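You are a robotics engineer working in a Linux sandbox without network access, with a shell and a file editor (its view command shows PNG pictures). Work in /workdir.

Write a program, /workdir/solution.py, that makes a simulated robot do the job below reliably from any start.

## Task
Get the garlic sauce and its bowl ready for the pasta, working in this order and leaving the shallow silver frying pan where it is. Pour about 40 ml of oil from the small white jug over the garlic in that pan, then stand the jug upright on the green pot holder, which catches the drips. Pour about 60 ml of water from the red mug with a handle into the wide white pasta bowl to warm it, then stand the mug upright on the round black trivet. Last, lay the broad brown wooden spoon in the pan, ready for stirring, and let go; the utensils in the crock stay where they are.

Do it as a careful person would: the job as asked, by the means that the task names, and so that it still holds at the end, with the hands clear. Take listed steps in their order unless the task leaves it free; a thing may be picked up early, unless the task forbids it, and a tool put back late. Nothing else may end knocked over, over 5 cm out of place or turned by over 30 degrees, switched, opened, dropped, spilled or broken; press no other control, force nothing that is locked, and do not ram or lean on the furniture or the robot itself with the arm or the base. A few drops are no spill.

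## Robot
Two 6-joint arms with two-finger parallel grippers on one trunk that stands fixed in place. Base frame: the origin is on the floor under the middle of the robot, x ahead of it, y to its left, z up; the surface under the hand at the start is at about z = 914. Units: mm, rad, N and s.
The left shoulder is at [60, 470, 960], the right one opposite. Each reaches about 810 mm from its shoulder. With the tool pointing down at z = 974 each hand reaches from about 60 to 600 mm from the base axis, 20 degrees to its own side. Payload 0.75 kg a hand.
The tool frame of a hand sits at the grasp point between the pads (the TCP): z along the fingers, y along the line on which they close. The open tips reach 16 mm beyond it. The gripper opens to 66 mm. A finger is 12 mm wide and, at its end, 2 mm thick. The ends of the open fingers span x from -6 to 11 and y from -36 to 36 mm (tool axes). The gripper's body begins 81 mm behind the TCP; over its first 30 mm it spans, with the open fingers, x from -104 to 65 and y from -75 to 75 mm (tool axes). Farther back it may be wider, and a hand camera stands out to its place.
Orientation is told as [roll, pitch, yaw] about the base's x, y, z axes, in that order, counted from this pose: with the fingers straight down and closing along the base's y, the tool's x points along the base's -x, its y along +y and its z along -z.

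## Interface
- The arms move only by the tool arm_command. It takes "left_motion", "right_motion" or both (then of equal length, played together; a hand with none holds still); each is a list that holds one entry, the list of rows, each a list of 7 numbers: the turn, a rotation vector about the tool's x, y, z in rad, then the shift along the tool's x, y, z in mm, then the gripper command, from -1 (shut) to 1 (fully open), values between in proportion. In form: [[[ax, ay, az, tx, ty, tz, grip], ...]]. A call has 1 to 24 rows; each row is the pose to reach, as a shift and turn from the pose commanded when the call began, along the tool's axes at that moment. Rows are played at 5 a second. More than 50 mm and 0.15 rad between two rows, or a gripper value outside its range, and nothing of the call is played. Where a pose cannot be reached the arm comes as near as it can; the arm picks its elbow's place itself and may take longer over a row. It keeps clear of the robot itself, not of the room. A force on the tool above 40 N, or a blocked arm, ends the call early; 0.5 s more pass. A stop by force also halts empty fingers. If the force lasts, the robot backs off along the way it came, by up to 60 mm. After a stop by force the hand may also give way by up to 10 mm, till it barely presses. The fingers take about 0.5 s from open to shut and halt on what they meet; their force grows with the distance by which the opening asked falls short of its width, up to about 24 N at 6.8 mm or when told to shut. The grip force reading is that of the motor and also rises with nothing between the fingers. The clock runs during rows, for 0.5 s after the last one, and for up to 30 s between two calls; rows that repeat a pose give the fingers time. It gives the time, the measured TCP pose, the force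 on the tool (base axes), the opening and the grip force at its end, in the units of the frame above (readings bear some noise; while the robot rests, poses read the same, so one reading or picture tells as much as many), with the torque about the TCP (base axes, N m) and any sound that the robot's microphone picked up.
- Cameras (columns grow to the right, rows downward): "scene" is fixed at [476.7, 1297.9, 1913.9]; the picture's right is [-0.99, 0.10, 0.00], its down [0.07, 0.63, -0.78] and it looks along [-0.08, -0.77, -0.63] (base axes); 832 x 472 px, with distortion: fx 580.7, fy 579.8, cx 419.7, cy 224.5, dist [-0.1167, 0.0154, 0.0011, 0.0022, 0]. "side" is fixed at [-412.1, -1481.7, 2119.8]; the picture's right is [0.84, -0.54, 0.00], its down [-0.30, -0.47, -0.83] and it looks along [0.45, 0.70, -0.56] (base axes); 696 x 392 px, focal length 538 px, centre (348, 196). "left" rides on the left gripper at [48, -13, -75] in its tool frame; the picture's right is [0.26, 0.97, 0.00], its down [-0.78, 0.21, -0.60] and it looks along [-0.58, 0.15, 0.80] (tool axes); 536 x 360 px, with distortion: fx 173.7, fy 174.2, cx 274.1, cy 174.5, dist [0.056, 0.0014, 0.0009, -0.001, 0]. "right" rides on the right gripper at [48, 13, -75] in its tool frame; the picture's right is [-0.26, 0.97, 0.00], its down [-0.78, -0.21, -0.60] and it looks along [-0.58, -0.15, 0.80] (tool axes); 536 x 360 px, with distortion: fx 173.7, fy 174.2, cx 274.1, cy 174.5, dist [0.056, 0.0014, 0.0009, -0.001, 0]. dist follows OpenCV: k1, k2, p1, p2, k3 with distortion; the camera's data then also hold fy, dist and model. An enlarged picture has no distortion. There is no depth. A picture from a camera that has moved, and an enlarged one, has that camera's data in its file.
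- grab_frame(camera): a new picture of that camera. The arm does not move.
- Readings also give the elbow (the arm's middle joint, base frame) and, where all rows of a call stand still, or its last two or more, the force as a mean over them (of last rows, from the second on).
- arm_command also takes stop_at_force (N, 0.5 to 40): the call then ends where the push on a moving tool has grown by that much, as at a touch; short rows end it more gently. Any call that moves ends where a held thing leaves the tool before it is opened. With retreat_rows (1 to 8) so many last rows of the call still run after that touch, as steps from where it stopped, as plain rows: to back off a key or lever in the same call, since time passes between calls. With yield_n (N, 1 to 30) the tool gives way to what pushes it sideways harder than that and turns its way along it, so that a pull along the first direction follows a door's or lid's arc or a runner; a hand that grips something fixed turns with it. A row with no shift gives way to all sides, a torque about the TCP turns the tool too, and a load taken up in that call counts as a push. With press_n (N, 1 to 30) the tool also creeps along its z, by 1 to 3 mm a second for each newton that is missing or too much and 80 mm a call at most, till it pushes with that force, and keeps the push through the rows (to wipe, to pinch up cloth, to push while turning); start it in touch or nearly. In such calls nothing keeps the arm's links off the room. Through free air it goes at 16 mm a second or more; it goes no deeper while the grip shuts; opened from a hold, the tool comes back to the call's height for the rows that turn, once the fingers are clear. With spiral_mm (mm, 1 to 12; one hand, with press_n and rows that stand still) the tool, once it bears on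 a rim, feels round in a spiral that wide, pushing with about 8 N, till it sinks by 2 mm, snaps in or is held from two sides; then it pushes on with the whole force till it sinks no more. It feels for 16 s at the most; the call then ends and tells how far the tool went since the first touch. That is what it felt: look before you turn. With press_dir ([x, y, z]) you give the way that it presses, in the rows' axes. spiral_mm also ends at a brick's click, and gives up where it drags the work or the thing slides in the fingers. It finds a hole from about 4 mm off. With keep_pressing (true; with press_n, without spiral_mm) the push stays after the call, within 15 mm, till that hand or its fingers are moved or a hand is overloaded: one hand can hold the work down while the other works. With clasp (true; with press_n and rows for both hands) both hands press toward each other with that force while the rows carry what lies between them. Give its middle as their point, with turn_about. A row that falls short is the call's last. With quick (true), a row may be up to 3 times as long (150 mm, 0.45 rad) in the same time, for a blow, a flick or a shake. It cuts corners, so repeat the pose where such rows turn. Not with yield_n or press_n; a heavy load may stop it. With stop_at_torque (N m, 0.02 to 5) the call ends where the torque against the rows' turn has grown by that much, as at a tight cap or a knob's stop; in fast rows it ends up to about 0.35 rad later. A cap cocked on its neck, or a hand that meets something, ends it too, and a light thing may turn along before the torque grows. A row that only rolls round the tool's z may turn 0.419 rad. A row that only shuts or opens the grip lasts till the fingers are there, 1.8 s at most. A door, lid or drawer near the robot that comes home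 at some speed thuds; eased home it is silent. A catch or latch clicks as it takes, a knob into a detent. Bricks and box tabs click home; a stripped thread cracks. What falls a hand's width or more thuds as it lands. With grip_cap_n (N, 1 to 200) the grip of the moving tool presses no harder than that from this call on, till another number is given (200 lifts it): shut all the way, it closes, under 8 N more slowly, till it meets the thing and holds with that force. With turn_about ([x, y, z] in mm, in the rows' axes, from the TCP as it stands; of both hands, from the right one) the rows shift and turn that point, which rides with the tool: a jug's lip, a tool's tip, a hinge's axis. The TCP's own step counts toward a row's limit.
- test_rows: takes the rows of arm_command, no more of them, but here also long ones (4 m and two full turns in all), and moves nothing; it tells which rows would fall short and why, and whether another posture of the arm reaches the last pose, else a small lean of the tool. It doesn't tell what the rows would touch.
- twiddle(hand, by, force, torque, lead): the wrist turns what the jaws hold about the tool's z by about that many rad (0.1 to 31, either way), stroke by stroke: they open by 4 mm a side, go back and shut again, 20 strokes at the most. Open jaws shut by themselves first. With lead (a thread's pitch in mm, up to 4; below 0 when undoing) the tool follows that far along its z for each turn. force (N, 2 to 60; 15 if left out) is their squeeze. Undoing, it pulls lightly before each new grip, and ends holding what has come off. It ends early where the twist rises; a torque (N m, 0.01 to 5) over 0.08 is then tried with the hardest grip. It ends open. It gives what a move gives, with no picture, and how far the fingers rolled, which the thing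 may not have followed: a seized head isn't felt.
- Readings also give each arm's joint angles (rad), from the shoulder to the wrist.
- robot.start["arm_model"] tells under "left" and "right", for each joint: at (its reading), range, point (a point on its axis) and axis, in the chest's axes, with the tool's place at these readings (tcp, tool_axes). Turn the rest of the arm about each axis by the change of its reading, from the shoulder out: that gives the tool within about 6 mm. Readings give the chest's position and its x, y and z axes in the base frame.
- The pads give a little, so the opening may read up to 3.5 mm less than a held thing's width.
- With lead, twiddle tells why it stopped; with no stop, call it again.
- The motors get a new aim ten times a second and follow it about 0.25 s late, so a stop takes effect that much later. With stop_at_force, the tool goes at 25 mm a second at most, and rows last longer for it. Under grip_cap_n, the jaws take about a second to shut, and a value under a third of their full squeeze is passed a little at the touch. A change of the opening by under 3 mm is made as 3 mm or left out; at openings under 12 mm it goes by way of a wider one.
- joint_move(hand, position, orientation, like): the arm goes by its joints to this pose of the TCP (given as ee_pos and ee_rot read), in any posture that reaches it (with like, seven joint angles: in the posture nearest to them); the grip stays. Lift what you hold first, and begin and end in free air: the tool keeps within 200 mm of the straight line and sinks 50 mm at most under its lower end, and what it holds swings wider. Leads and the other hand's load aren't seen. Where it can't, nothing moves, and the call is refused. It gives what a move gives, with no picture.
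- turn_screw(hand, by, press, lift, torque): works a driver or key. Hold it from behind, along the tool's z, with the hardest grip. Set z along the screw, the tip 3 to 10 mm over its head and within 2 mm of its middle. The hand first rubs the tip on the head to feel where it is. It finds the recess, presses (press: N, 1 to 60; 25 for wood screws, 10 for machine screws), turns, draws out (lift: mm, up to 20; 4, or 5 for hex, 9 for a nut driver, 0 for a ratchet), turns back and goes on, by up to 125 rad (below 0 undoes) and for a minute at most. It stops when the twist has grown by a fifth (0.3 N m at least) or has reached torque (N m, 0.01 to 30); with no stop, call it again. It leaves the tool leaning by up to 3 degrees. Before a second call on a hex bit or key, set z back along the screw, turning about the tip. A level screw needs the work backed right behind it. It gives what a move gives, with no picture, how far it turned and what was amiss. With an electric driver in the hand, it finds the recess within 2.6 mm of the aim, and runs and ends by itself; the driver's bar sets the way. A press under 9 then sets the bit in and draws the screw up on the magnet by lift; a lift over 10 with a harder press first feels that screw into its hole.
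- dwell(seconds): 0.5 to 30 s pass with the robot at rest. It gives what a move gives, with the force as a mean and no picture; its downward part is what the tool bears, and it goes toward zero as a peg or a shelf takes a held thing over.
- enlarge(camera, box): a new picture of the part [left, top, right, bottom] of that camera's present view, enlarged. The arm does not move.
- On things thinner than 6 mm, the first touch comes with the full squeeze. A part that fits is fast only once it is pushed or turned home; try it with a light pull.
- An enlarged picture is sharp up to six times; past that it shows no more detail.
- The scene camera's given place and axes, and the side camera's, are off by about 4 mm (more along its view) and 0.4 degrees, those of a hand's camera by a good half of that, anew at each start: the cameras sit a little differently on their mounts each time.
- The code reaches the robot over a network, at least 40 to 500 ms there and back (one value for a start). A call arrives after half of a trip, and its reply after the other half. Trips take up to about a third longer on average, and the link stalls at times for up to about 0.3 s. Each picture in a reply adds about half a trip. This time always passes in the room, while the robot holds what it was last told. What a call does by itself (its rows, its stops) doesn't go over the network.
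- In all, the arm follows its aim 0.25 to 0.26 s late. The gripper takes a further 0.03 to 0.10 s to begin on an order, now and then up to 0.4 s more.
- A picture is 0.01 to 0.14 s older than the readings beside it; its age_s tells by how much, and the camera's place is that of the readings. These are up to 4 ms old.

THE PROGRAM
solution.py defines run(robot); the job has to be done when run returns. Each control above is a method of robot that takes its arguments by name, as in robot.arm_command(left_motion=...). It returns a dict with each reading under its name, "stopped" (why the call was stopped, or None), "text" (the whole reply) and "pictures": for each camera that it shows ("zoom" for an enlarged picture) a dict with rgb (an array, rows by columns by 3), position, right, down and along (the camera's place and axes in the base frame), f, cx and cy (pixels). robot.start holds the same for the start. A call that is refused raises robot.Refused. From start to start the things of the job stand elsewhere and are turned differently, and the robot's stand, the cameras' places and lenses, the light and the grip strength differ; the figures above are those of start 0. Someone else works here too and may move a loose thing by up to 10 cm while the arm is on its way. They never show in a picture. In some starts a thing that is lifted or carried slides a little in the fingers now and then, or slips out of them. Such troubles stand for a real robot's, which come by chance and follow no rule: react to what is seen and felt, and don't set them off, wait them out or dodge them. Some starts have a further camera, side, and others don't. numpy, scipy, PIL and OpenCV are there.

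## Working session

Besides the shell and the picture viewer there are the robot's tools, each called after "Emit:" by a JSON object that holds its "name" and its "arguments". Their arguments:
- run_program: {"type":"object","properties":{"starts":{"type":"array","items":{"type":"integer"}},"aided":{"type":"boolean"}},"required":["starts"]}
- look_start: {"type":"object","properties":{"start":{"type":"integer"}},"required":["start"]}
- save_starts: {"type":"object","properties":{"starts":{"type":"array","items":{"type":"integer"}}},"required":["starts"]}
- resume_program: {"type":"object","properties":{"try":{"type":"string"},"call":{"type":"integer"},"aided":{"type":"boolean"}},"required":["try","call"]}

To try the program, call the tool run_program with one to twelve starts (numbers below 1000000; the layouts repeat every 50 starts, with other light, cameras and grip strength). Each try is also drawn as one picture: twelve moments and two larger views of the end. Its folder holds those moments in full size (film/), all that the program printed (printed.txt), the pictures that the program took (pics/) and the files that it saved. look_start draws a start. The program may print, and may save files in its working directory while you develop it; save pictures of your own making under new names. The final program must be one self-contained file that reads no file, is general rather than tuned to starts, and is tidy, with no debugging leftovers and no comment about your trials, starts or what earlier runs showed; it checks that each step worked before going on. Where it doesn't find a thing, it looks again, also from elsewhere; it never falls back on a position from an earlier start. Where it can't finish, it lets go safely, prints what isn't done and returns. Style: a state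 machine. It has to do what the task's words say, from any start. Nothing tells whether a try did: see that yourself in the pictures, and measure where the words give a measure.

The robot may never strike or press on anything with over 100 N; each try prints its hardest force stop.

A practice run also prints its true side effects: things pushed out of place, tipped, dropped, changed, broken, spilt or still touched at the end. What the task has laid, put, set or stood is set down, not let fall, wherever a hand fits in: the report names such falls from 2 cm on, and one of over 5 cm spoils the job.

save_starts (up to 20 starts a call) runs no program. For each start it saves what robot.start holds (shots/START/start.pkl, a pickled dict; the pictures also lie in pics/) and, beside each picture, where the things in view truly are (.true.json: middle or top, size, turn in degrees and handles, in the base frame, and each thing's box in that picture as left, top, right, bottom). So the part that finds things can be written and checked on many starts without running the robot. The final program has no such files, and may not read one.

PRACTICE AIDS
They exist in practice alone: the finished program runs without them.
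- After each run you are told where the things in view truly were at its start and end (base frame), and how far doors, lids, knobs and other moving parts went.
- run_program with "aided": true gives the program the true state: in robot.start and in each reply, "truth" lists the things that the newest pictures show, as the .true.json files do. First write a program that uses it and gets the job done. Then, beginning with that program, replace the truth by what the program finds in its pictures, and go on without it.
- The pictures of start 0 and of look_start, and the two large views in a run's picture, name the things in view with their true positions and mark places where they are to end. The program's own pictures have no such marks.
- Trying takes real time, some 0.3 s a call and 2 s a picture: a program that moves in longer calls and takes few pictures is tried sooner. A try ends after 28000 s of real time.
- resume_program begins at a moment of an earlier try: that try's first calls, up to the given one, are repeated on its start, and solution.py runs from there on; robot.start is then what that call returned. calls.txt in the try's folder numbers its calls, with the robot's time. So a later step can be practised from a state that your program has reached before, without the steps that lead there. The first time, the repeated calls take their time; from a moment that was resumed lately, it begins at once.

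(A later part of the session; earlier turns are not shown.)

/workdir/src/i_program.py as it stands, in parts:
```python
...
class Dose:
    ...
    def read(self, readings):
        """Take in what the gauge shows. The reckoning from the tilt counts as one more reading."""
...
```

```bash
cd /workdir && cat src/e_arm.py src/g_kitchen.py
```

```text
# ---------------------------------------------------------------- arms

class Link:
    """The robot and its newest readings."""

    def __init__(self, robot):
        self.robot, self.readings = robot, robot.start

    def move(self, control, **arguments):
        self.readings = getattr(self.robot, control)(**arguments)
        return self.readings.get("stopped") or ("fell short" if "hand out of reach" in self.readings["text"] else None)

    def picture(self, camera, box=None):
        reply = self.robot.grab_frame(camera=camera) if box is None else self.robot.enlarge(camera=camera, box=box)
        return Picture(reply["pictures"][camera if box is None else "zoom"])


def box_around(picture, points, margin):
    pixels = picture.project(points)
    corners = np.clip([pixels.min(0) - margin, pixels.max(0) + margin], [[0, 0], [20, 20]], [picture.size - 20, picture.size])
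    return corners.astype(int).ravel().tolist()


Load = namedtuple("Load", "thing in_tool firm", defaults=(False,))


class Arm:
    """One arm, commanded in true poses. The joints read wrong by constant offsets, which it learns from pictures."""
    ERROR_SPREAD = np.r_[[0.05] * 6, [0.008] * 3, [3.0] * 3, [4.0] * 3]    # joints, tool turn, tool shift, base shift

    def __init__(self, link, side):
        self.link, self.side, self.grip, self.load = link, side, 1.0, None
        self.errors, self.sightings, self.line_views = np.zeros(15), [], []
        self.view = Picture(link.readings["pictures"][side])
        self.command = self.read_pose
        self.mount = inv(self.read_pose) @ self.view.pose
        self.pinches = cache(lambda thing: rim_pinches(thing, self.mount[:3, 3]) if isinstance(thing, Vessel) else edge_pinches(thing))

    @property
    def read_pose(self):
        angles, position = (self.link.readings[f"{self.side}_ee_{key}"] for key in ("rot", "pos"))
        return pose(Rotation.from_euler("xyz", angles).as_matrix() @ DOWN, position)

    @property
    def joints(self):
        coarse = np.delete(np.array(self.link.readings[f"{self.side}_joint angles"], float), 2)
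        fine = inverse_kinematics(self.side, self.read_pose, np.zeros(6))[0]
        return fine if abs(fine - coarse).max() < 0.03 else coarse

    @property
    def gap(self):
        return self.link.readings[f"{self.side}_finger_gap"]

    @property
    def tool(self):
        return self.tool_at(self.joints)

    @property
    def carried(self):
        """The pose of what the hand holds."""
        return self.tool @ self.load.in_tool

    def tool_at(self, joints, errors=None):
        errors = self.errors if errors is None else errors
        tool = forward_kinematics(self.side, joints + errors[..., :6])[0] @ pose(rot(errors[..., 6:9]), errors[..., 9:12])
        return shifted(tool, errors[..., 12:])

    def joints_for(self, tools):
        ideal = shifted(tools, -self.errors[12:]) @ inv(pose(rot(self.errors[6:9]), self.errors[9:12]))
        return inverse_kinematics(self.side, ideal, self.errors[:6])

    def load_clouds(self):
        return [apply(self.carried, 1.2 * (self.load.thing.skin - self.load.thing.middle) + self.load.thing.middle)] if self.load else []

    def clouds(self):
        """Clouds of points whose hulls cover the arm and what it holds."""
        ball = unit(np.array([corner for corner in product((-1, 0, 1), repeat=3) if any(corner)]))
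        (shoulder, elbow, wrist), tool = forward_kinematics(self.side, self.joints)[1], self.tool
        links = [np.vstack([shoulder + 90 * ball, elbow + 70 * ball]), np.vstack([elbow + 60 * ball, wrist + 50 * ball])]
        return links + [apply(tool, centre) + (radius + 11) * ball for *centre, radius in HAND_BALLS] + self.load_clouds()

    # learning the errors

    def sight(self, picture, seen, known, doubt):
        """Learn from a frame that lies at `known` and showed at `seen` in this picture."""
        self.sightings.append((self.joints, self.mount @ inv(picture.pose) @ seen, known, np.asarray(doubt, float)))
        self.fit_errors()

    def sight_lines(self, picture):
        lines, lengths = straight_lines(picture)
        self.line_views.append((self.joints, lines, line_spread(lengths)))

    def sight_fingertips(self, pictures):
        """Correct the camera's place on the hand. The brightest of several pictures shows the dark fingers alone."""
        merged = Picture(self.link.robot.start["pictures"][self.side])
        merged.rgb, merged.pose = np.max([picture.rgb for picture in pictures], axis=0), self.mount
        fit = fit_shape(merged, Fingertips, np.eye(4), 2.5 * np.eye(6)[3:])
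        note("fingertips", fit.support, fit.pose[:3, 3], (inv(fit.pose) @ self.mount)[:3, 3])
        if fit.support > 0.35:
            self.mount = inv(fit.pose) @ self.mount

    def search_errors(self):
        """Find the offsets that make the room's edges run along its three directions in all views."""
        random = np.random.default_rng(0)
        trials = random.normal(size=(4000, 15)) * self.ERROR_SPREAD
        for blur in (0.04, 0.025, 0.015, 0.01, 0.005):
            score = -1.5 * ((trials / self.ERROR_SPREAD) ** 2).sum(1)
            for joints, lines, spread in self.line_views:
                misses = line_errors(lines, (self.tool_at(joints, trials) @ self.mount)[:, :3, :3])
                score += (np.exp(-0.5 * misses ** 2 / (spread ** 2 + blur ** 2)) / np.sqrt(spread / 0.02)).sum(1)
            best = trials[np.argsort(-score)[:30]]
            trials = np.vstack([best, np.repeat(best, 30, 0) + random.normal(size=(900, 15)) * self.ERROR_SPREAD * blur * 10])
        self.errors = np.r_[best[0, :9], np.zeros(6)]
        self.fit_errors()

    def fit_errors(self):
        def residuals(scaled):
            errors = scaled * self.ERROR_SPREAD
            parts = [scaled]
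            for joints, lines, spread in self.line_views:
                tool = self.tool_at(joints, errors)
                misses = line_errors(lines, (tool @ self.mount)[:3, :3]) / spread
                parts += [0.4 * misses / np.sqrt(1 + misses ** 2 / 2), (tool - self.tool_at(joints, 0 * errors))[:3, 3] / 20]
            for joints, in_tool, known, doubt in self.sightings:
                misses = difference(self.tool_at(joints, errors) @ in_tool, known) / doubt
                parts.append(misses / np.sqrt(1 + (misses ** 2).sum() / 25))
            return np.concatenate(parts)

        self.errors = least_squares(residuals, self.errors / self.ERROR_SPREAD, max_nfev=25).x * self.ERROR_SPREAD

    # pictures

    def picture(self, points=None):
        """A picture from the hand at its true pose; with points, an enlarged one around them."""
        tool, gap = self.tool, self.gap
        self.view.pose = tool @ self.mount
        picture = self.link.picture(self.side, None if points is None else box_around(self.view, points, 14))
        picture.pose = self.view.pose
        picture.hidden = lambda p: behind_fingers(apply(inv(tool), p), self.mount[:3, 3], gap)
        return picture

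    def overview(self):
        """A picture from the hand for finding things beyond the fingers and their load."""
        picture = self.picture()
        fingers = [[(x, side * (self.gap / 2 + y), z) for z, width, *faces in FINGER for x in (-width, width) for y in faces]
                   for side in (1, -1)]
        picture.cover([apply(self.tool, finger) for finger in fingers] + self.load_clouds())
        picture.closer = self.picture
        return picture

    # motion

    def swing(self, joints, halvings=3):
        """Go by the joints to a posture, through free air. A long or refused swing is made in halves."""
        start, stopped = self.joints, "the way is too long"
        if abs(joints - start)[0] < 1.3 or not halvings:
            goal = forward_kinematics(self.side, joints)[0]
            angles = Rotation.from_matrix(goal[:3, :3] @ DOWN).as_euler("xyz")
            try:
                stopped = self.link.move("joint_move", hand=self.side, position=goal[:3, 3].tolist(),
                                         orientation=angles.tolist(), like=np.insert(joints, 2, 0).tolist())
                self.command, halvings = self.read_pose if stopped else goal, 0
            except self.link.robot.Refused as refusal:
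                stopped = str(refusal)
        if halvings:
            self.swing((start + joints) / 2, halvings - 1)
            self.swing(joints, halvings - 1)
        elif stopped:
            raise Trouble(f"the {self.side} arm did not get through: {stopped}")

    def play(self, commands):
        """Play commanded poses as rows, to their end."""
        rows, last = [], self.command
        for command in commands:
            rows += list(between(last, command, 48, 0.145))
            last = command
        for first in range(0, len(rows), 24):
            steps = inv(self.command) @ np.array(rows[first:first + 24])
            motion = np.column_stack([rotvec(steps[:, :3, :3]), steps[:, :3, 3], np.full(len(steps), self.grip)])
            stopped = self.link.move("arm_command", **{f"{self.side}_motion": [motion.tolist()]})
            self.command = self.read_pose if stopped else self.command @ steps[-1]
            if stopped:
                raise Trouble(f"the {self.side} arm {stopped}")

    def friction(self, joints):
        """How far the aim has to lead each joint to move it one way and the other: most where it lifts the arm."""
        length, loaded = lever(self.side, joints), isinstance(self.load and self.load.thing, Vessel)
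        weight = np.array([0, length / 900, 0.2, 0, 0, 0]) * loaded
        raising = 1.0 if loaded and length > LONGEST_LEVER + 10 else 0.55 + 0.0054 * length
        return (np.radians([-0.2, -raising, -0.85, -0.2, -0.35, -0.15] - weight),
                np.radians([0.2, 0.1, 0.15, 0.2, 0.25, 0.15] - weight))

    def follow(self, tools, extra=0.0):
        """Lead the tool through true poses, one a row."""
        path, slack = self.joints_for(np.asarray(tools))
        steps = np.diff(np.vstack([self.joints, path]), axis=0)
        if slack.min() < -0.06 or abs(steps).max() > 1.0:
            raise Trouble(f"the way is out of the {self.side} arm's reach")
        lead, aims = wrap(inverse_kinematics(self.side, self.command, np.zeros(6))[0] - self.joints), []
        for joints, step in zip(path, steps):
            lead = np.clip(lead + 8 * step, *self.friction(joints))
            aims.append(np.clip(joints + lead + extra, JOINT_MIN, JOINT_MAX))
        self.play(forward_kinematics(self.side, np.array(aims))[0])

    def bear(self, tools, rad):
        """Lead the tool through true poses, but higher where the arm is stretched, by steps of so many rad.

        Shoulder and elbow then never turn against each other there, which would read as a force and stop the arm.
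        """
        tools, way = np.concatenate([self.tool[None], tools]), []
        path = self.joints_for(tools)[0]
        for stretched, rows in groupby(range(len(path)), lambda row: path[row, 2] < 1.0):
            rows = list(rows)
            part = tools[rows]
            if stretched and len(rows) > 1:
                corner = path[rows, 1:3].min(0) - 0.02
                up, down = (np.linspace(end, corner, int(max(end - corner) / rad) + 2) for end in path[[rows[0], rows[-1]], 1:3])
                rows, pairs = rows[:1] * len(up) + rows + rows[-1:] * len(down), np.vstack([up, [corner] * len(rows), down[::-1]])
                postures = np.array([path[rows], np.column_stack([path[rows, 0], pairs, path[rows, 3:]])]) + self.errors[:6]
                higher = shifted(tools[rows], np.diff(forward_kinematics(self.side, postures)[1][..., 2, :], axis=0)[0])
                joints, slack = self.joints_for(higher)
                part = higher if slack.min() > 0.02 and abs(joints - path[rows]).max() < 1 else part
            way += list(part)
        self.follow(way[1:])

    def go(self, tools, mm=25, rad=0.1):
        """Straight moves through true poses."""
        way = [self.tool]
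        for tool in np.reshape(tools, (-1, 4, 4)):
            way += list(between(way[-1], tool, mm, rad))
        self.follow(way[1:])

    def settle(self, tool, mm=2.0, rad=0.012):
        """Make up for what the soft joints still miss, until the tool rests at the pose."""
        extra = np.zeros(6)
        for _ in range(3):
            miss = difference(self.tool, tool)
            if norm(miss[3:]) < mm and norm(miss[:3]) < rad:
                break
            extra = extra + np.clip(0.6 * (self.joints_for(tool)[0] - self.joints), -0.01, 0.01)
            self.follow([tool] * 2, extra)

    def set_grip(self, opening, rows=3):
        self.grip = float(np.clip(opening / 33 - 1, -1, 1))
        self.play([self.command] * rows)


# ---------------------------------------------------------------- the kitchen

class Kitchen:
    """Where the things are, and the fixed cameras that find them."""

    def __init__(self, link, arms):
        self.link, self.arms = link, arms
        self.cameras = [name for name in ("scene", "side") if name in link.robot.start["pictures"]]
        self.places, self.lenses, self.stove = {}, {}, None

    def blocks(self, *left_out):
        things = [block for shape, place in self.places.items() if shape not in left_out
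                  for block in blocks_of(shape, place, SPOON in left_out)]
        return np.array(FIXED + things + ([] if self.stove is None else blocks_at(BACKGROUND, self.stove)))

    def on_surface(self, spots):
        """The spots, each at the height of the robot's plate, of the counter or of the mat that lies there."""
        spots = spots * [1, 1, 0] + np.where(spots[:, :1] < 200, PLATE, COUNTER) * Z
        for mat in (HOLDER, TRIVET):
            if mat in self.places:
                spots[apart(pose(position=spots), self.places[mat]) < mat.reach, 2] = COUNTER + mat.floor
        return spots

    def goals(self, thing, dish, side):
        """The poses in which the thing may be left on or in the dish.

        A vessel may stand a little off the middle: nearer to the arm, or out of the way of a hand that has to reach far.
        """
        place = self.places[dish]
        if isinstance(thing, Utensil):
            return lying(thing, dish, place, np.array(self.blocks(thing, dish).tolist() + blocks_at(PAN_HANDLE, place)))
        steps = polar(np.array([0, 18, 35, 35, 35]), bearing(homeward(side, place[:3, 3])) + np.array([0, 0, 0, 1.3, -1.3]))
        frames, costs = standing(thing, apply(place, dish.floor * Z) + steps, norm(steps, axis=1) / 15, self.blocks(thing))
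        for later in (self.places[shape][:3, 3] for shape in (MUG, TRIVET) if thing is JUG):
            lane = np.r_[later[:2], (later + 220 * homeward(side, later))[:2], 0, 0, 2000]
            crowding = ramp(load_clearance(thing, frames, lane[None]), 60, -20) ** 2
            costs = costs + 20 * crowding * ramp(norm((later - SHOULDER[side])[:2]), 680, 720)
        return Stands(frames, costs)

    def rests(self, thing):
        """The poses on the robot's plate, where both arms reach a vessel."""
        return standing(thing, np.array([(95, 0, PLATE)]), [0], self.blocks(thing)) if isinstance(thing, Vessel) else NOWHERE

    def picture(self, camera, points=None, masked=True):
        """A picture from a fixed camera, set straight, with the arms and their loads masked out; with points, an enlarged one."""
        picture = self.link.picture(camera, None if points is None else box_around(self.lenses[camera], points, 4))
        clouds = [cloud for arm in self.arms.values() for cloud in arm.clouds() if masked]
        if camera not in self.lenses:
            picture.cover(clouds)
            picture.pose = nudged(picture.pose, np.r_[fixed_camera_turn(picture), 0, 0, 0])
            self.lenses[camera] = picture
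        picture.pose, picture.closer = self.lenses[camera].pose, partial(self.picture, camera)
        picture.cover(clouds)
        return picture

    def views(self, points=None, masked=True):
        return [self.picture(camera, points, masked) for camera in self.cameras]

    @staticmethod
    def rate(shape, views, seed, reach):
        """How well each view shows the shape near the seed, and its pose there."""
        spots = grid_around(seed[:3, 3], reach, 2.5)
        scores, places = map(np.array, zip(*(best_place(view, shape.plain, spots, counter_colour(view)) for view in views)))
        return scores, pose(places[scores.argmax(), :3, :3], np.average(places[:, :3, 3], 0, scores ** 2 + 1e-9))

    def candidates(self, shape, views, spots):
        """Places where the shape may stand, the likeliest first: the score of each view, and the pose."""
        seeds = [item for view in views for item in likely_places(view, shape.plain, spots, counter_colour(view))]
        found = []
        for _, seed in sorted(seeds, key=lambda item: -item[0])[:8]:
            if all(apart(seed, place) > 35 for _, place in found):
                found.append(self.rate(shape, views, seed, 25))
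        return sorted(found, key=lambda item: -item[0].sum())

    def find_dish(self, dish, views, spots):
        scores, place = (self.candidates(dish, views, spots) or [(np.zeros(1), None)])[0]
        note("dish", dish.name, scores, place is not None and place[:3, 3])
        return place if scores.max() > 0.1 else None

    def find_vessel(self, vessel, views, spots):
        for _, guess in self.candidates(vessel, views, self.on_surface(spots))[:5]:
            fits = [recognise(view.closer(apply(guess, vessel.hull)), vessel, guess, 0.005, 12)
                    for view in views if view.shows(apply(guess, vessel.middle))]
            fit = max(fits, key=lambda fit: fit.support, default=Fit(guess, 0.0))
            note("examine", vessel.name, guess[:3, 3], fit.support, fit.pose[:3, 3], np.degrees(bearing(fit.pose[:3, 0])))
            if fit.support > vessel.least_support:
                return upright(fit.pose, self.on_surface(fit.pose[None, :3, 3])[0, 2])
        return None

    @staticmethod
    def find_utensil(utensil, views, spots):
        """Only the hand's camera, the first view, shows it well enough."""
        view = views[0]
        colours = utensil.looks(*np.moveaxis(view.colour - counter_colour(view), -1, 0))
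        best = Fit(None, utensil.least_support)
        for guess in likely_lies(view, colours, utensil, spots + 25 * Z):
            picture = view.closer(apply(guess, utensil.grown(40)))
            variants = product((0, np.pi), (0, -0.4, 0.4), (0, -30, 30))
            fit = fit_utensil(picture, utensil, [guess @ pose(spin(X, face + roll), slide * X) for face, roll, slide in variants], 10)
            note("examine", utensil.name, guess[:3, 3], fit.support, blade_match(view, colours, utensil, fit.pose), fit.pose[:3, 3], fit.pose[:3, 2], picture=picture, shape=utensil, frame=fit.pose)
            if fit.support > best.support and blade_match(view, colours, utensil, fit.pose) > 0.3:
                best = fit
            if best.support > 0.55:
                break
        return best.pose

    def find(self, shape, views, spots):
        """Note where the shape is, if it shows on or near one of the spots."""
        finder = {Vessel: self.find_vessel, Utensil: self.find_utensil}.get(type(shape), self.find_dish)
        place = finder(shape, views, spots)
        if place is not None:
            self.places[shape] = place
            if shape is PAN and self.stove is None:
                self.stove = place
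        return place is not None

    def has_moved(self, shape, views):
        """Whether the thing shows clearly better somewhere near than where it was; if so, note its new place."""
        old = self.places[shape]
        spots, there = grid_around(old[:3, 3], 120, 6), self.rate(shape, views, old, 12.5)[0].sum()
        for scores, place in self.candidates(shape, views, spots)[:1]:
            note("moved?", shape.name, there, scores, (place - old)[:2, 3])
            if apart(place, old) > 18 and scores.sum() > 1.15 * there + 0.05:
                return self.find(shape, views, spots) and apart(self.places[shape], old) > 18
        return False
```

```bash
cd /workdir && python3 - <<'E'
import glob,re
for d in sorted(glob.glob('runs/0[456]*/notes.txt')):
    L=open(d).read().split('\n')
    cur=None; out=[]; last=None
    for l in L:
        if 'STATE' in l:
            if cur=='spoon' and last: out.append(last)
            last=None
            cur='spoon' if ('PLACE spoon' in l) else None
        elif cur and ' lower ' in l: last=l.strip()[:70]
    if out: print(d,len(out),out[:2])
E
grep -n "hold\b\|class Utensil" -A0 src/c_shapes.py | head; grep -n "def lying" -A28 src/f_plan.py; grep -n "def route" -A40 src/f_plan.py
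```

```text
runs/053_start100/notes.txt 1 ['192  112 lower 32 [  1.95   0.56 -27.23] [-3.0, -2.1, 3.9]']
runs/057_start102/notes.txt 1 ['277  242 lower 41 [  1.53   0.92 -37.38] [7.0, 6.7, 11.6]']
runs/063_start202/notes.txt 11 ['255  205 lower 47 [  0.92  -0.2  -47.63] [0.7, 1.9, 7.9]', '277  206 lower 47 [  0.82  -0.05 -47.87] [-0.6, -1.7, 6.9]']
151:class Utensil:
--
154:    `hold` is the pose at which it is pinched: near to where it balances, with x along the two edges there.
--
160:    def __init__(self, name, corners, hold, looks):
161:        self.name, self.hold, self.looks = name, hold, looks
--
167:        self.skin = np.vstack([self.grown(-7), apply(hold, list(product([0], (-31, 31), (-8, 8))))])    # with the fingertips
--
208:                hold=pose(spin(Z, -0.08), (61, -8.5, 0)),
268:def lying(utensil, pan, place, blocks):
269-    """The poses in which the utensil has room with its tip on the pan's floor and its handle on the rim; flat is best."""
270-    tip, half_length, half_thickness = 80, utensil.hull[:, 0].max(), 4
271-    slope = np.arctan2(pan.height - pan.floor, pan.reach + tip)
272-    rolls = np.radians(np.add.outer([0, 180], [0, 15, -15, 30, -30, 50, -50, 70, -70])).ravel()
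273-    lies = pose(spin(Y, slope), tip * X) @ pose(spin(X, rolls), -half_length * X)
274-    lies = shifted(lies, np.outer(pan.floor + half_thickness - apply(lies, utensil.hull)[..., 2].min(1), Z))
275-    frames = (place @ pose(spin(Z, around(24)))[:, None] @ lies).reshape(-1, 4, 4)
276-    roomy = load_clearance(utensil, frames, blocks) > 12
277-    return Stands(frames[roomy], np.tile(8 * np.sin(rolls) ** 2, 24)[roomy])
278-
279-
280-def next_leg(planners, start, goals, rests, pouring, held):
281-    """The first leg of the cheapest way to take the thing, pour from it if that is still to do, and leave it on a goal.
282-
283-    A leg is all that one grasp does. Between legs the thing stands on one of the rests.
284-    `held` is the grasp with which the first planner's hand holds it already, if it does.
285-    """
286-    frames = np.concatenate([goals.frames, rests.frames])
287-    sets = [(planner, planner.arm.pinches(planner.thing)) for planner in planners if held is None or len(rests.frames)]
288-    if held is not None:
289-        sets.insert(0, (planners[0], Pinches(held[None], np.zeros(1), np.zeros(1))))
290-    owners = [planner for planner, pinches in sets for _ in pinches.costs]
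291-    grasps, costs, sights = (np.concatenate(parts) for parts in zip(*(pinches for _, pinches in sets)))
292-    holds = np.vstack([planner.holds(pinches.grasps, np.concatenate([start[None], frames])) for planner, pinches in sets])
293-    takes, holds = holds[:, 0] + costs if held is None else np.r_[0, costs[1:] + np.inf], holds[:, 1:]
294-    pause = np.r_[goals.costs + 9, rests.costs + 5]
295-    ends = np.r_[goals.costs, rests.costs + np.inf]
296-    ends = np.minimum(ends, pause + (holds + (costs + (holds + ends).min(1, initial=np.inf))[:, None]).min(0))
206:    def route(self, grasp, start, end):
207-        """Poses that carry the thing from start to end, over or round the things between. A vessel is levelled first."""
208-        def raised(frame, height, pull):
209-            rise = max(height - frame[2, 3], 0)
210-            pull *= ramp(rise + max(frame[2, 3] - COUNTER - 40, 0), 0, 40)
211-            return shifted(level(self.thing, frame), rise * Z + pull * homeward(self.arm.side, frame[:3, 3]))
212-
213-        turn = difference(start, end)[2]
214-        for height in COUNTER + np.array([0, 130] if apart(start, end) < 30 else [130, 160, 90, 50, 185]):
215-            for leave, arrive, bow in ((0, 0, 0), (50, 0, 0), (0, 50, 0), (60, 60, 0), (130, 30, 0), (30, 130, 0), (130, 70, 0),
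216-                                       (130, 130, 0), (40, 40, 90), (40, 40, -90)):
217-                first, last = raised(start, height, leave), raised(end, height, arrive)
218-                span = (last - first)[:3, 3]
219-                for angle in (turn, turn - 2 * np.pi * np.sign(turn)):
220-                    middle = nudged(first, np.r_[angle / 2 * Z, span / 2 + bow * unit(np.cross(Z, span))])
221-                    corners = [start, first, middle, last, end]
222-                    frames = np.concatenate([between(a, b, 14, 0.07) for a, b in zip(corners, corners[1:])])
223-                    if isinstance(self.thing, Vessel):    # at both ends it is bound to be near to what it rests on
224-                        free = shifted(frames, np.outer(np.maximum(COUNTER + 40 - frames[:, 2, 3], 0), Z))
225-                    else:
226-                        free = frames[np.minimum(*(norm((frames - rest)[:, :3, 3], axis=1) for rest in (start, end))) > 58]
227-                    if self.margin((frames[min(2, len(frames) - 1):] @ grasp)[None], free[None], stride=0.35)[0] > 0:
228-                        return frames
229-        return None
230-
231-    def slide(self, tool, place, front):
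232-        """The steps of the straight way that brings the pinched thing best into the open and within easy reach.
233-
234-        A vessel slides on the counter, a utensil goes just above the bars of the stove; both stay behind the front edge.
235-        """
236-        side, rise = self.arm.side, 0 if isinstance(self.thing, Vessel) else 16
237-        lengths = np.arange(0, 131, 2.5)
238-        steps = polar(lengths, bearing(homeward(side, place[:3, 3])) + around(20)[:, None], rise)
239-        tools = shifted(tool, steps)
240-        joints, slack = self.arm.joints_for(tools)
241-        free = np.min([load_clearance(self.thing, shifted(place, steps + 4 * rise * Z), self.blocks[1:]) - 25,
242-                       arm_clearance(side, joints, tools, self.blocks, self.balls) - 8, place[0, 3] + steps[..., 0] - front - 55], 0)
243-        reached = np.logical_and.accumulate((free >= min(free[0, 0] - 1, 0)) & (slack >= min(slack[0, 0], 0)), axis=1)
244-        costs = np.maximum(norm(place[:3, 3] + steps - SHOULDER[side], axis=-1), 430) - 2 * np.minimum(free, rise * 2) + lengths / 10
245-        way, end = np.unravel_index(np.where(reached, costs, np.inf).argmin(), costs.shape)
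246-        return steps[way, :end + 1]
```

```bash
cd /workdir && sed -n 1,205p src/f_plan.py
```

```text
# ---------------------------------------------------------------- planning

# Balls (x, y, z, radius) that cover the hand, in tool axes. The first six are the fingers.
HAND_BALLS = np.array([(0, s * y, z, r) for y, z, r in ((16, 6, 11), (22, -22, 18), (28, -52, 26)) for s in (1, -1)]
                      + [(x, s * y, -95, r) for x, y, r in ((14, 61, 22), (-14, 61, 22), (0, 22, 31)) for s in (1, -1)]
                      + [(-93, 0, -122, 37), (-55, 0, -112, 30), (54, 0, -95, 27), (0, 0, -135, 40), (0, 0, -175, 40),
                         (0, 0, -215, 45)], float)
SLIM_HAND = HAND_BALLS[6:] - [0, 0, 0, 8]    # for flat things, beside which the fingers have to go right down
PAD = pose(position=-3.2 * X)    # the TCP, seen from the middle of the pads
# A block is an upright slab with round ends: x0, y0, x1, y1, radius, bottom, top.
# Always there are the worktop, the robot's plate and its camera pole.
FIXED = [(1200, -2000, 1200, 2000, 1000, 0, COUNTER), (0, -2000, 0, 2000, 400, 0, PLATE), (-204, 0, -204, 0, 50, 0, 2000)]
# What stands around the work, measured from the pan's middle: the pots on the back burners, their handles,
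# the free burner, the spoon rest, and the things along the wall.
BACKGROUND = np.array([(250, 6, 250, 6, 110, 0, 1042), (222, -435, 222, -435, 104, 0, 1128), (93, -477, 93, -393, 10, 1030, 1048),
                       (186, 99, 149, 180, 22, 0, 1044), (183, -84, 142, -243, 14, 1005, 1045), (0, -435, 0, -435, 125, 0, 945),
                       (234, -245, 234, -245, 70, 0, 945), (245, 245, 245, 245, 45, 0, 962), (380, 200, 380, 1000, 110, 0, 1110)], float)
FRONT_EDGE = 187    # from the pan's middle to the worktop's edge
PAN_HANDLE = np.array([(-60, -115, -147, -277, 16, 0, 1024)], float)
Pinches = namedtuple("Pinches", "grasps costs sights")
Pour = namedtuple("Pour", "lip heading spot rise pull first")
Leg = namedtuple("Leg", "planner grasp pour place")
Stands = namedtuple("Stands", "frames costs")
NOWHERE = Stands(np.zeros((0, 4, 4)), np.zeros(0))


def blocks_at(blocks, place):
    return list(blocks + np.r_[place[:2, 3], place[:2, 3], 0, 0, 0])


def blocks_of(shape, place, hollow):
    """The blocks that a thing takes up. The pan counts as full to the rim unless it is to be hollow."""
    x, y, z = place[:3, 3]
    if isinstance(shape, Utensil):
        ends = apply(place, [130 * X, -145 * X])
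        return [(*ends[:, :2].ravel(), 30, 0, ends[:, 2].max() + 15)]
    blocks = [(x, y, x, y, shape.reach, 0, z + shape.height + 3)]
    if isinstance(shape, Vessel):
        blocks.append((x, y, *apply(place, 68 * X)[:2], 9, 0, z + shape.height - 7))
    if shape is PAN and hollow:
        rim = apply(place, polar(shape.reach - 6, around(10)))[:, :2]
        blocks = [(*a, *b, 6, 0, z + shape.height) for a, b in zip(rim, np.roll(rim, 1, 0))] + [(x, y, x, y, shape.reach, 0, z + shape.floor)]
    return blocks + (blocks_at(PAN_HANDLE, place) if shape is PAN else [])


def ball_clearance(centres, radii, blocks):
    """The least free distance of each set of balls from the blocks."""
    start, span = blocks[:, :2], blocks[:, 2:4] - blocks[:, :2]
    offset = centres[..., None, :2] - start
    along = np.clip((offset * span).sum(-1) / ((span ** 2).sum(-1) + 1e-9), 0, 1)
    aside = norm(offset - along[..., None] * span, axis=-1) - blocks[:, 4]
    above = np.maximum(blocks[:, 5] - centres[..., 2:], centres[..., 2:] - blocks[:, 6])
    distance = np.where((aside > 0) & (above > 0), np.hypot(aside, above), np.maximum(aside, above))
    return (distance.min(-1) - radii).min(-1)


def arm_clearance(side, joints, tools, blocks, balls=HAND_BALLS):
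    elbow, wrist = np.moveaxis(forward_kinematics(side, joints)[1][..., 1:, None, :], -3, 0)
    forearm = elbow + np.array([[0.3], [0.55], [0.8]]) * (wrist - elbow)
    hand = apply(tools.reshape(-1, 4, 4), balls[:, :3]).reshape(tools.shape[:-2] + (-1, 3))
    own_body = norm((hand - SHOULDER[side])[..., :2], axis=-1).min(-1) - 130
    return np.minimum(own_body, ball_clearance(np.concatenate([hand, forearm], -2), np.r_[balls[:, 3], [42] * 3], blocks))


def load_clearance(thing, frames, blocks):
    return ball_clearance(apply(frames.reshape(-1, 4, 4), thing.skin), 7, blocks).reshape(frames.shape[:-2])


def rim_pinch(vessel, azimuth, lean, flip):
    """The tool's pose, in the vessel's axes, with one finger inside the wall and one outside."""
    depth, radius = np.interp(abs(lean), (0, 0.75, 0.9), (35, 23.5, 18)), vessel.profile(vessel.height - 10) - vessel.wall / 2 - 1
    sunk = depth - 16 * np.cos(lean) - 6 * abs(np.sin(lean))
    tool = pose(spin(X, lean) @ spin(Z, np.pi / 2) @ DOWN @ spin(Z, np.pi * flip), [radius, 0, vessel.height - sunk]) @ PAD
    slant = (vessel.profile(vessel.height) - vessel.profile(vessel.height - depth - 5)) / depth
    return pose(spin(Z, azimuth)) @ turned(tool, min(1.5 * slant, 0) * Y, apply(tool, 7 * Z))


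def lips_for(vessel, grasp, eye):
    """The places on the rim to pour over with this grasp, and their costs.

    They lie across from the pinch, or the weight would twist the vessel in the fingers, and in view of the hand's camera.
    """
    away = bearing(grasp[:3, 3]) + np.pi
    lips = np.pi + np.linspace(-0.5, 0.5, 7) if vessel.spout else away + np.linspace(-0.25, 0.25, 3)
    points = vessel.inner_wall(np.arange(25, 65, 10)[:, None, None], lips[:, None] + np.linspace(-1.5, 1.5, 13))
    view = (vessel.open_to(points, apply(grasp, eye)) & ~behind_fingers(apply(inv(grasp), points), eye, 5)).mean((0, 2))
    twist = abs(wrap(lips - away))
    usable = (view > 0.05) & (abs(wrap(lips)) > 0.9) & (twist < 0.7) & (np.pi - tilt_of(grasp) < vessel.most_lean + 0.12)
    return lips[usable], (12 * ramp(view, 0.35, 0.1) ** 1.5 + 3 * twist)[usable]


def rim_pinches(vessel, eye):
    """All usable pinches, each with its cost and the further cost of pouring with it."""
    finger = np.array([(s * (6 + (16 - z) / 4), y, z) for s in (-1, 0, 1) for y in (-22, -12, -2, 2, 12, 22) for z in (16, 6, -4, -16)])
    pinches = []
    for lean in np.linspace(-0.9, 0.9, 13):
        for flip in (0, 1):
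            for azimuth in around(24):
                grasp = rim_pinch(vessel, azimuth, lean, flip)
                beside_handle = norm(apply(grasp, finger)[:, None] - vessel.handle, axis=-1).min() > 12
                seen_from_above = apply(grasp, eye)[2] > vessel.height + 24
                if beside_handle and seen_from_above and (not vessel.spout or abs(azimuth) < 1.9):
                    cost = 3 * max(abs(lean) - 0.3, 0) + 15 * max(abs(lean) - vessel.most_lean, 0) + 0.6 * abs(azimuth) * bool(vessel.spout)
                    pinches.append((grasp, cost, lips_for(vessel, grasp, eye)[1].min(initial=np.inf)))
    return Pinches(*map(np.array, zip(*pinches)))


def edge_pinches(utensil):
    """Pinches from edge to edge, from either face. A pinch that leans across lets the utensil roll in the fingers."""
    pinches = []
    for face, flip, across, along in product((0, np.pi), (0, np.pi), (0, 0.07, -0.07, 0.13, -0.13, 0.2, -0.2, 0.33, -0.33), np.linspace(-0.45, 0.45, 13)):
        grasp = utensil.hold @ pose(spin(X, face + across) @ spin(Y, along) @ DOWN @ spin(Z, flip))
        pinches.append((grasp @ pose(position=(27 * abs(across) - 7) * Z) @ PAD, min(500 * across ** 2, 21) + abs(along), 0.0))
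    return Pinches(*map(np.array, zip(*pinches)))


def homeward(side, position):
    return unit((SHOULDER[side] - position) * [1, 1, 0])


def hover(tools, height=45):
    """The poses from which the fingers slide along their length to these."""
    return shifted(tools, -tools[..., :3, 2] * height / np.maximum(-tools[..., 2:3, 2], 0.6))


def level(thing, frame):
    return upright(frame) if isinstance(thing, Vessel) else frame


def can_slide(thing, place):
    return isinstance(thing, Utensil) or place[2, 3] == COUNTER


def tilted(vessel, pour, tilt):
    """The vessel's pose at a tilt: from the first tilt on, its lip is over the spot and all of it above the spot."""
    lip, heading, spot, rise, pull, first = (np.asarray(part) for part in pour)
    rotation = spin(Z, heading) @ spin(Y, tilt) @ spin(Z, -lip)
    heights = np.linspace(0, vessel.height, 11)
    edge = vessel.radius(vessel.height, lip)
    drop = (np.multiply.outer(np.cos(tilt), vessel.height - heights)
            + np.asarray(np.sin(tilt))[..., None] * (vessel.profile(heights) - edge[..., None])).max(-1)
    position = spot + np.maximum(drop, rise)[..., None] * Z + ramp(tilt, first, 0.0)[..., None] * pull
    return pose(rotation, position - (rotation @ polar(edge, lip, vessel.height)[..., None])[..., 0])


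def tilting(vessel, pour, tool, in_tool, tilt, speed):
    """The tool's poses, one a row, that lead from this one along the pour's path to a tilt, and rest there."""
    now = tilt_of(tool @ in_tool)
    return tilted(vessel, pour, np.r_[np.linspace(now, tilt, int(abs(tilt - now) / speed) + 2)[1:], [tilt] * 3]) @ inv(in_tool)


class Planner:
    """Finds poses and ways for one arm and one thing among the others. `care` scales the margins that it demands."""

    def __init__(self, arm, thing, blocks, care):
        self.arm, self.thing, self.blocks, self.care = arm, thing, blocks, care
        self.balls = HAND_BALLS if isinstance(thing, Vessel) else SLIM_HAND

    def margin(self, tools, frames=None, stride=0.7, pouring=False):
        """For each row of tool poses, with the thing's poses: 1 where all is roomy, below 0 where the row can't be passed through."""
        joints, slack = self.arm.joints_for(tools)
        slack = np.minimum(slack, joints[..., 2] - (0.85 if pouring else 0.68) - 0.07 * self.care)    # a straight elbow reads false forces
        if pouring:
            slack = np.minimum(slack, (LONGEST_LEVER + 5 - lever(self.arm.side, joints)) / 60)
        steady = abs(np.diff(joints, axis=-2)).max((-1, -2), initial=0) < stride
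        margin = np.array(np.where(steady, np.minimum((slack.min(-1) - 0.08 * self.care) / 0.3, 1), -1))
        open_rows = margin > 0
        if open_rows.any():
            free = arm_clearance(self.arm.side, joints[open_rows], tools[open_rows], self.blocks, self.balls).min(-1)
            if frames is not None:
                free = np.minimum(free, load_clearance(self.thing, frames[open_rows], self.blocks).min(-1, initial=99) + 4)
            margin[open_rows] = np.minimum(margin[open_rows], (free - 8 - 6 * self.care) / 15)
        return margin

    def holds(self, grasps, frames):
        """What it costs to take or leave the thing with each grasp at each of these poses."""
        costs = []
        for grasp in grasps:
            tools = frames @ grasp
            margin = self.margin(np.stack([hover(tools), tools], 1))
            costs.append(np.where(margin > 0, 1.5 * (1 - margin), np.inf))
        return np.array(costs)

    def pours(self, grasp, target, place, tilts):
        """Ways to pour into the target with this grasp over this range of tilts, with their costs, the best first."""
        vessel = self.thing
        (lips, sights), home = lips_for(vessel, grasp, self.arm.mount[:3, 3]), homeward(self.arm.side, place[:3, 3])
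        if not len(lips):
            return []
        k, heading, aside, rise = (a.reshape(-1, 1) for a in np.meshgrid(range(len(lips)), around(30), target.aims, [20, 50, 80]))
        spot = apply(place, (target.height + 20) * Z) + aside[..., None] * home + polar(target.lead, heading)
        options = Pour(lips[k], heading, spot, rise, 0 * spot, tilts[0] + 0 * heading)
        cost = (aside / 40 + rise / 50 + sights[k])[:, 0]
        frames = tilted(vessel, options, np.array(tilts))
        margin = self.margin(frames @ grasp, frames, stride=2.5, pouring=True)
        best = np.repeat([k for k in np.argsort(cost - 1.5 * margin) if margin[k] > 0][:30], 4)
        if not len(best):
            return []
        pull = np.resize([0, 70, 140, 210], len(best))
        options = Pour(*(part[best] for part in options))._replace(pull=pull[:, None, None] * home)
        frames = tilted(vessel, options, np.linspace(0, tilts[1], 13))
        margin = self.margin(frames @ grasp, frames, stride=0.45, pouring=True)
        cost = cost[best] + pull / 300 + 1.5 * (1 - margin)
        return [(cost[k], Pour(*(part[k, 0] for part in options))) for k in np.argsort(cost) if margin[k] > 0]
```

```bash
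cd /workdir && sed -n 60,219p src/c_shapes.py; for s in 062_start180 062_start184 063_start209; do echo == $s; grep -n -e STATE -e "in hand" -e " gap " runs/$s/notes.txt | cut -c1-190 | awk '{a[NR]=$0} /RECOVER/ && !d {d=NR} END {for(i=d-9;i<=d;i++) print a[i]}'; done
```

```text
    @cached_property
    def cells(self):
        """The middles of the 2 mm cubes that make up the inside."""
        axes = np.arange(-39, 40, 2.0), np.arange(-39, 40, 2.0), np.arange(self.floor + 1, self.height, 2.0)
        cells = np.stack(np.meshgrid(*axes), -1).reshape(-1, 3)
        return cells[norm(cells[:, :2], axis=1) < self.radius(cells[:, 2], bearing(cells)) - self.wall]

    def volumes(self, up, levels):
        """The volumes under these levels when this direction, in the vessel's axes, points up."""
        heights = np.sort(self.cells @ up)
        return 0.008 * np.searchsorted(heights, np.add.outer(levels, np.linspace(-0.95, 0.95, 20))).mean(-1)

    def capacity(self, lip, tilt):
        """What stays inside at this tilt toward the lip: all that lies under the lowest crest on the way out."""
        up = polar(-np.sin(tilt), lip, np.cos(tilt))
        wall = self.inner_wall(np.linspace(0.6, 0.99, 40)[:, None] * self.height, around(120))
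        return self.volumes(up, (wall @ up).max(0).min())

    def tilt_for(self, lip, volume, height):
        """The tilt toward the lip at which so much liquid reaches this height on the wall."""
        tilts = np.linspace(0, 1.5, 31)
        volumes = [self.volumes(up, self.inner_wall(height, lip) @ up) for up in polar(-np.sin(tilts), lip, np.cos(tilts))]
        return np.interp(-volume, -np.array(volumes), tilts)

    def depth_inside(self, points, eye):
        """How deep the lines of sight from these points to the eye run inside the vessel's outer skin."""
        way = points[:, None] + unit(eye - points)[:, None] * np.linspace(2, 100, 34)[:, None]
        depth = self.radius(way[..., 2], bearing(way)) - norm(way[..., :2], axis=-1)
        return np.where((way[..., 2] > 0) & (way[..., 2] < self.height - self.wall / 2), depth, np.nan)

    def outline(self, eye):
        facing, distance = bearing(eye), norm(eye[:2])
        sides = []
        heights = np.linspace(4, self.height - 5, 400)
        radii = self.profile(heights)
        cosine = (radii - self.profile(heights, 1) * (heights - eye[2])) / distance
        for sign in (1, -1):
            angles = facing + sign * np.arccos(np.clip(cosine, -1, 1))
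            line = polar(radii, angles, heights)
            tangents, round_there = np.gradient(line, axis=0), self.radius(heights, angles) < radii + 0.3
            spaced = np.diff(np.cumsum(norm(tangents, axis=1)) // 3.3, prepend=-1) > 0
            sides.append(outline_of(line, tangents, polar(1, angles), (abs(cosine) < 1) & round_there & spaced))
        angles = facing + np.linspace(-1.3, 1.3, 24)
        sides.append(outline_of(polar(self.profile(1.5), angles, 1.5), polar(1, angles + np.pi / 2), polar(1, angles)))
        if len(self.handle):
            sides.append(outline_of(*tube(self.handle, eye, *self.section)))
        body = joined(sides)
        clear = ~(self.depth_inside(body.points, eye) > 0.7).any(1)
        angles = around(96)
        line, tangents = self.rim(angles), self.rim(angles + 0.01) - self.rim(angles - 0.01)
        side = unit(np.cross(tangents, eye - line))
        nearness = (polar(1, angles) * unit(eye - line)).sum(1)
        outer = outline_of(line + side * self.wall / 2, tangents, side, nearness < 0.1)
        if self.kind == RED:
            inner = outline_of(polar(self.reach - 1.35, angles, self.height - 1.25), tangents, -side)
        else:
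            inner = outline_of(line - side * self.wall / 2, tangents, -side, nearness > -0.05)
        return joined([outline_of(*body, clear), outer, inner])


class Dish:
    """A round, flat thing whose origin lies on the counter; things rest on it at the height `floor`.

    `looks` rates the colours of its patch (radius, height) from 0 to 1. A stream may be aimed `aims` off its middle,
    and the lip is held `lead` beyond the aim, since a thin stream runs back under it.
    """
    yaws, stands_out, kind = np.zeros(1), True, ANY

    def __init__(self, name, radius, height, patch, floor, looks, aims=(), lead=0):
        self.name, self.reach, self.height, self.floor, self.looks = name, radius, height, floor, looks
        self.middle, self.aims, self.lead = height * Z, aims, lead
        self.plain, self.spots = self, polar(patch[0] * np.sqrt(np.linspace(0.02, 1, 30)), 2.4 * np.arange(30), patch[1])

    def patch(self, eye):
        return self.spots

    def outline(self, eye):
        angles = around(90)
        return outline_of(polar(self.reach, angles, self.height), polar(1, angles + np.pi / 2), polar(1, angles))


class Mat(Dish):
    """A square mat with round corners."""
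    yaws = around(12) / 4

    def outline(self, eye):
        sides = [(polar(1, angle), polar(1, angle + np.pi / 2)) for angle in around(4)]
        steps = np.linspace(-0.6, 0.6, 16)[:, None]
        return joined([outline_of(self.reach * (out + steps * along) + self.middle, along + 0 * steps, out) for out, along in sides])


class Utensil:
    """A flat utensil with rounded edges. Its origin is its middle, and its blade points along x.

    `hold` is the pose at which it is pinched: near to where it balances, with x along the two edges there.
    `looks` rates the colours of its blade from 0 to 1.
    """
    middle, blade, rounding, kind = np.zeros(3), 110 * X, 2.5, ANY
    opening, gaps, play, least_support = 66, (3, 64), 9, 0.37

    def __init__(self, name, corners, hold, looks):
        self.name, self.hold, self.looks = name, hold, looks
        corners = np.insert(corners + corners[:1], 2, 0, axis=1)
        lengths = np.r_[0, np.cumsum(norm(np.diff(corners, axis=0), axis=1))]
        curve, stations = CubicSpline(lengths, corners, bc_type="periodic"), np.arange(0, lengths[-1], 4)
        self.hull, self.tangents = curve(stations), unit(curve(stations, 1))
        self.outward = np.cross(self.tangents, Z)
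        self.skin = np.vstack([self.grown(-7), apply(hold, list(product([0], (-31, 31), (-8, 8))))])    # with the fingertips

    def grown(self, width):
        return (self.hull + width * self.outward)[::6]

    def outline(self, eye):
        side = unit(np.cross(self.tangents, eye - self.hull))
        side *= np.sign((side * self.outward).sum(1))[:, None]
        return outline_of(self.hull + self.rounding * (side - self.outward), self.tangents, side)


class Fingertips:
    """The ends of the open fingers, in tool axes."""
    middle, kind = np.zeros(3), ANY

    @staticmethod
    def outline(eye):
        edges, steps = [], np.linspace(1.5, 8, 10)[:, None]
        for side in (1, -1):
            corner = np.array([9.3, 33 * side, 16])
            for along, outward in ((-X, -side * Y), (unit(side * Y - 0.23 * X), X)):
                edges.append(outline_of(corner + steps * along, along + 0 * steps, outward))
        return joined(edges)


JUG = Vessel("jug", [(0, 27.7), (4, 29.1), (12, 31.6), (22, 34.7), (32, 37.4), (42, 37.1), (54, 34.7), (66, 32.0),
                     (78, 29.65), (88, 30.05), (100.2, 30.9)], wall=2.9, floor=4.0, spout=8.3,
             handle=[(34.3, 83.1), (38.5, 85.7), (46.1, 87.4), (55.3, 85.9), (63.7, 80.8), (69.5, 72.8), (71.2, 63.7),
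                     (68.6, 54.6), (63.3, 45.6), (56.3, 37.5), (48.2, 31.2), (41, 28.9)], section=(6.7, 4.5),
             most_lean=0.3, marks=(55, 70, 84), kind=ANY, wet=lambda light, red, yellow: 0.5 + 0.5 * ramp(light - yellow / 2, 0, 0.1),
             looks=lambda light, red, yellow: ramp(light, -1.0, -0.5) * ramp(yellow, 0.15, -0.05) * ramp(abs(red + 0.12), 0.5, 0.25))
MUG = Vessel("mug", [(0, 36.3), (3, 37.6), (8, 37.8), (30, 38.3), (60, 38.9), (88, 39.4), (95.5, 39.8)],
             wall=3.4, floor=5.0, spout=0.0,
             handle=[(45, 77.5), (51.6, 80.5), (59.1, 78.5), (66.4, 71.8), (71.4, 59.5), (69.5, 46.5), (61.9, 34.6),
                     (52, 27.2), (42, 23.2)], section=(6.9, 4.5),
             most_lean=0.6, marks=(42, 52, 62), kind=RED, wet=lambda light, red, yellow: 0.3 + 0.7 * ramp(red, 0, 0.04),
             looks=lambda light, red, yellow: ramp(red, 0.8, 1.8))
SPOON = Utensil("spoon", [(-152.5, -0.5), (-145.4, -8.4), (-127, -11.3), (-85.6, -10.8), (-39.5, -9.8), (-2.7, -10.5), (13.3, -13.1),
                          (27.1, -20.8), (48, -31.6), (75.7, -38.9), (103.2, -41.2), (128.5, -35.8), (145.3, -24.4), (151.7, -10.7),
                          (151.8, 7.9), (147, 23.8), (133.2, 30.5), (107.8, 28.6), (75.8, 21.8), (48.1, 16), (24.9, 12),
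                          (-2.7, 10.7), (-48.7, 10.6), (-94.8, 11.1), (-131.6, 11.3), (-145.3, 8.5)],
                hold=pose(spin(Z, -0.08), (61, -8.5, 0)),
                looks=lambda light, red, yellow: ramp(red, 0.25, 0.55) * ramp(yellow, 0.45, 0.85) * ramp(light, -0.9, -0.5))
PAN = Dish("pan", radius=133, height=63, patch=(75, 26), floor=26, aims=(0, 25, 48, 68),
           looks=lambda light, red, yellow: (0.4 + 0.6 * ramp(yellow, 0.1, 0.6)) * ramp(red, -1.2, -0.7))
BOWL = Dish("bowl", radius=115.5, height=44, patch=(100, 38), floor=8, aims=(0, 20), lead=20,
            looks=lambda light, red, yellow: ramp(light, 0.0, 0.3) * ramp(yellow, 0.0, -0.25))
TRIVET = Dish("trivet", radius=90, height=14.5, patch=(80, 16), floor=18,
              looks=lambda light, red, yellow: (ramp(light, 0.0, -0.3) * ramp(light, -1.6, -1.2)
                                                * ramp(np.hypot(red, yellow + 0.1), 0.6, 0.3)))
HOLDER = Mat("pot holder", radius=92, height=6, patch=(75, 12), floor=12, looks=lambda light, red, yellow: ramp(red, -0.4, -0.9))


== 062_start180
218:132  147 STATE APPROACH mug 
220:134  148 STATE PLAN mug 
225:134  152 STATE APPROACH mug 
227:135  153 STATE TAKE mug 
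232:142  154 gap 7.3 
233:142  155 in hand support 0.45 [ 1.02 -0.82  4.2 ] [-1.5  -1.34 -0.09] tip [  9.9  -33.57  79.96] tilt 1.3 gap 7.3 #139
234:143  156 in hand support 0.42 [-3.15 -8.22 -5.51] [-5.08 -2.64 -0.18] tip [ 10.57 -34.3   81.1 ] tilt 8.7 gap 5.6 #142
235:143  156 STATE PLAN mug 
243:143  161 STATE CARRY mug 
244:144  161 STATE RECOVER mug 
== 062_start184
32: 34   21 STATE SURVEY jug 
39: 36   23 STATE PLAN jug 
42: 36   26 STATE APPROACH jug 
44: 38   26 STATE TAKE jug 
49: 43   27 gap 4.4 
50: 43   28 in hand support 0.48 [-0.64  0.33  0.44] [ 0.29  0.   -0.68] tip [16.8  21.71 78.84] tilt 0.6 gap 4.4 #34
51: 44   28 in hand support 0.46 [0.18 0.02 0.07] [ 0.52 -0.08 -0.28] tip [16.53 22.11 79.75] tilt 0.9 gap 4.4 #37
52: 44   28 STATE PLAN jug 
56: 44   29 STATE CARRY jug 
57: 45   29 STATE RECOVER jug 
== 063_start209
4: 17    4 STATE SURVEY jug 
11: 17   14 STATE PLAN jug 
13: 17   17 STATE APPROACH jug 
15: 19   17 STATE TAKE jug 
20: 23   18 gap 4.6 
21: 23   19 in hand support 0.48 [-1.43  1.8   0.32] [-0.09 -0.1   0.13] tip [22.38 16.69 76.2 ] tilt 2.2 gap 4.6 #19
22: 24   20 in hand support 0.46 [ 0.07 -0.04  0.28] [-0.    0.17  0.63] tip [22.22 16.92 76.68] tilt 2.1 gap 4.6 #22
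23: 24   20 STATE PLAN jug 
26: 24   20 STATE CARRY jug 
27: 25   20 STATE RECOVER jug 
```

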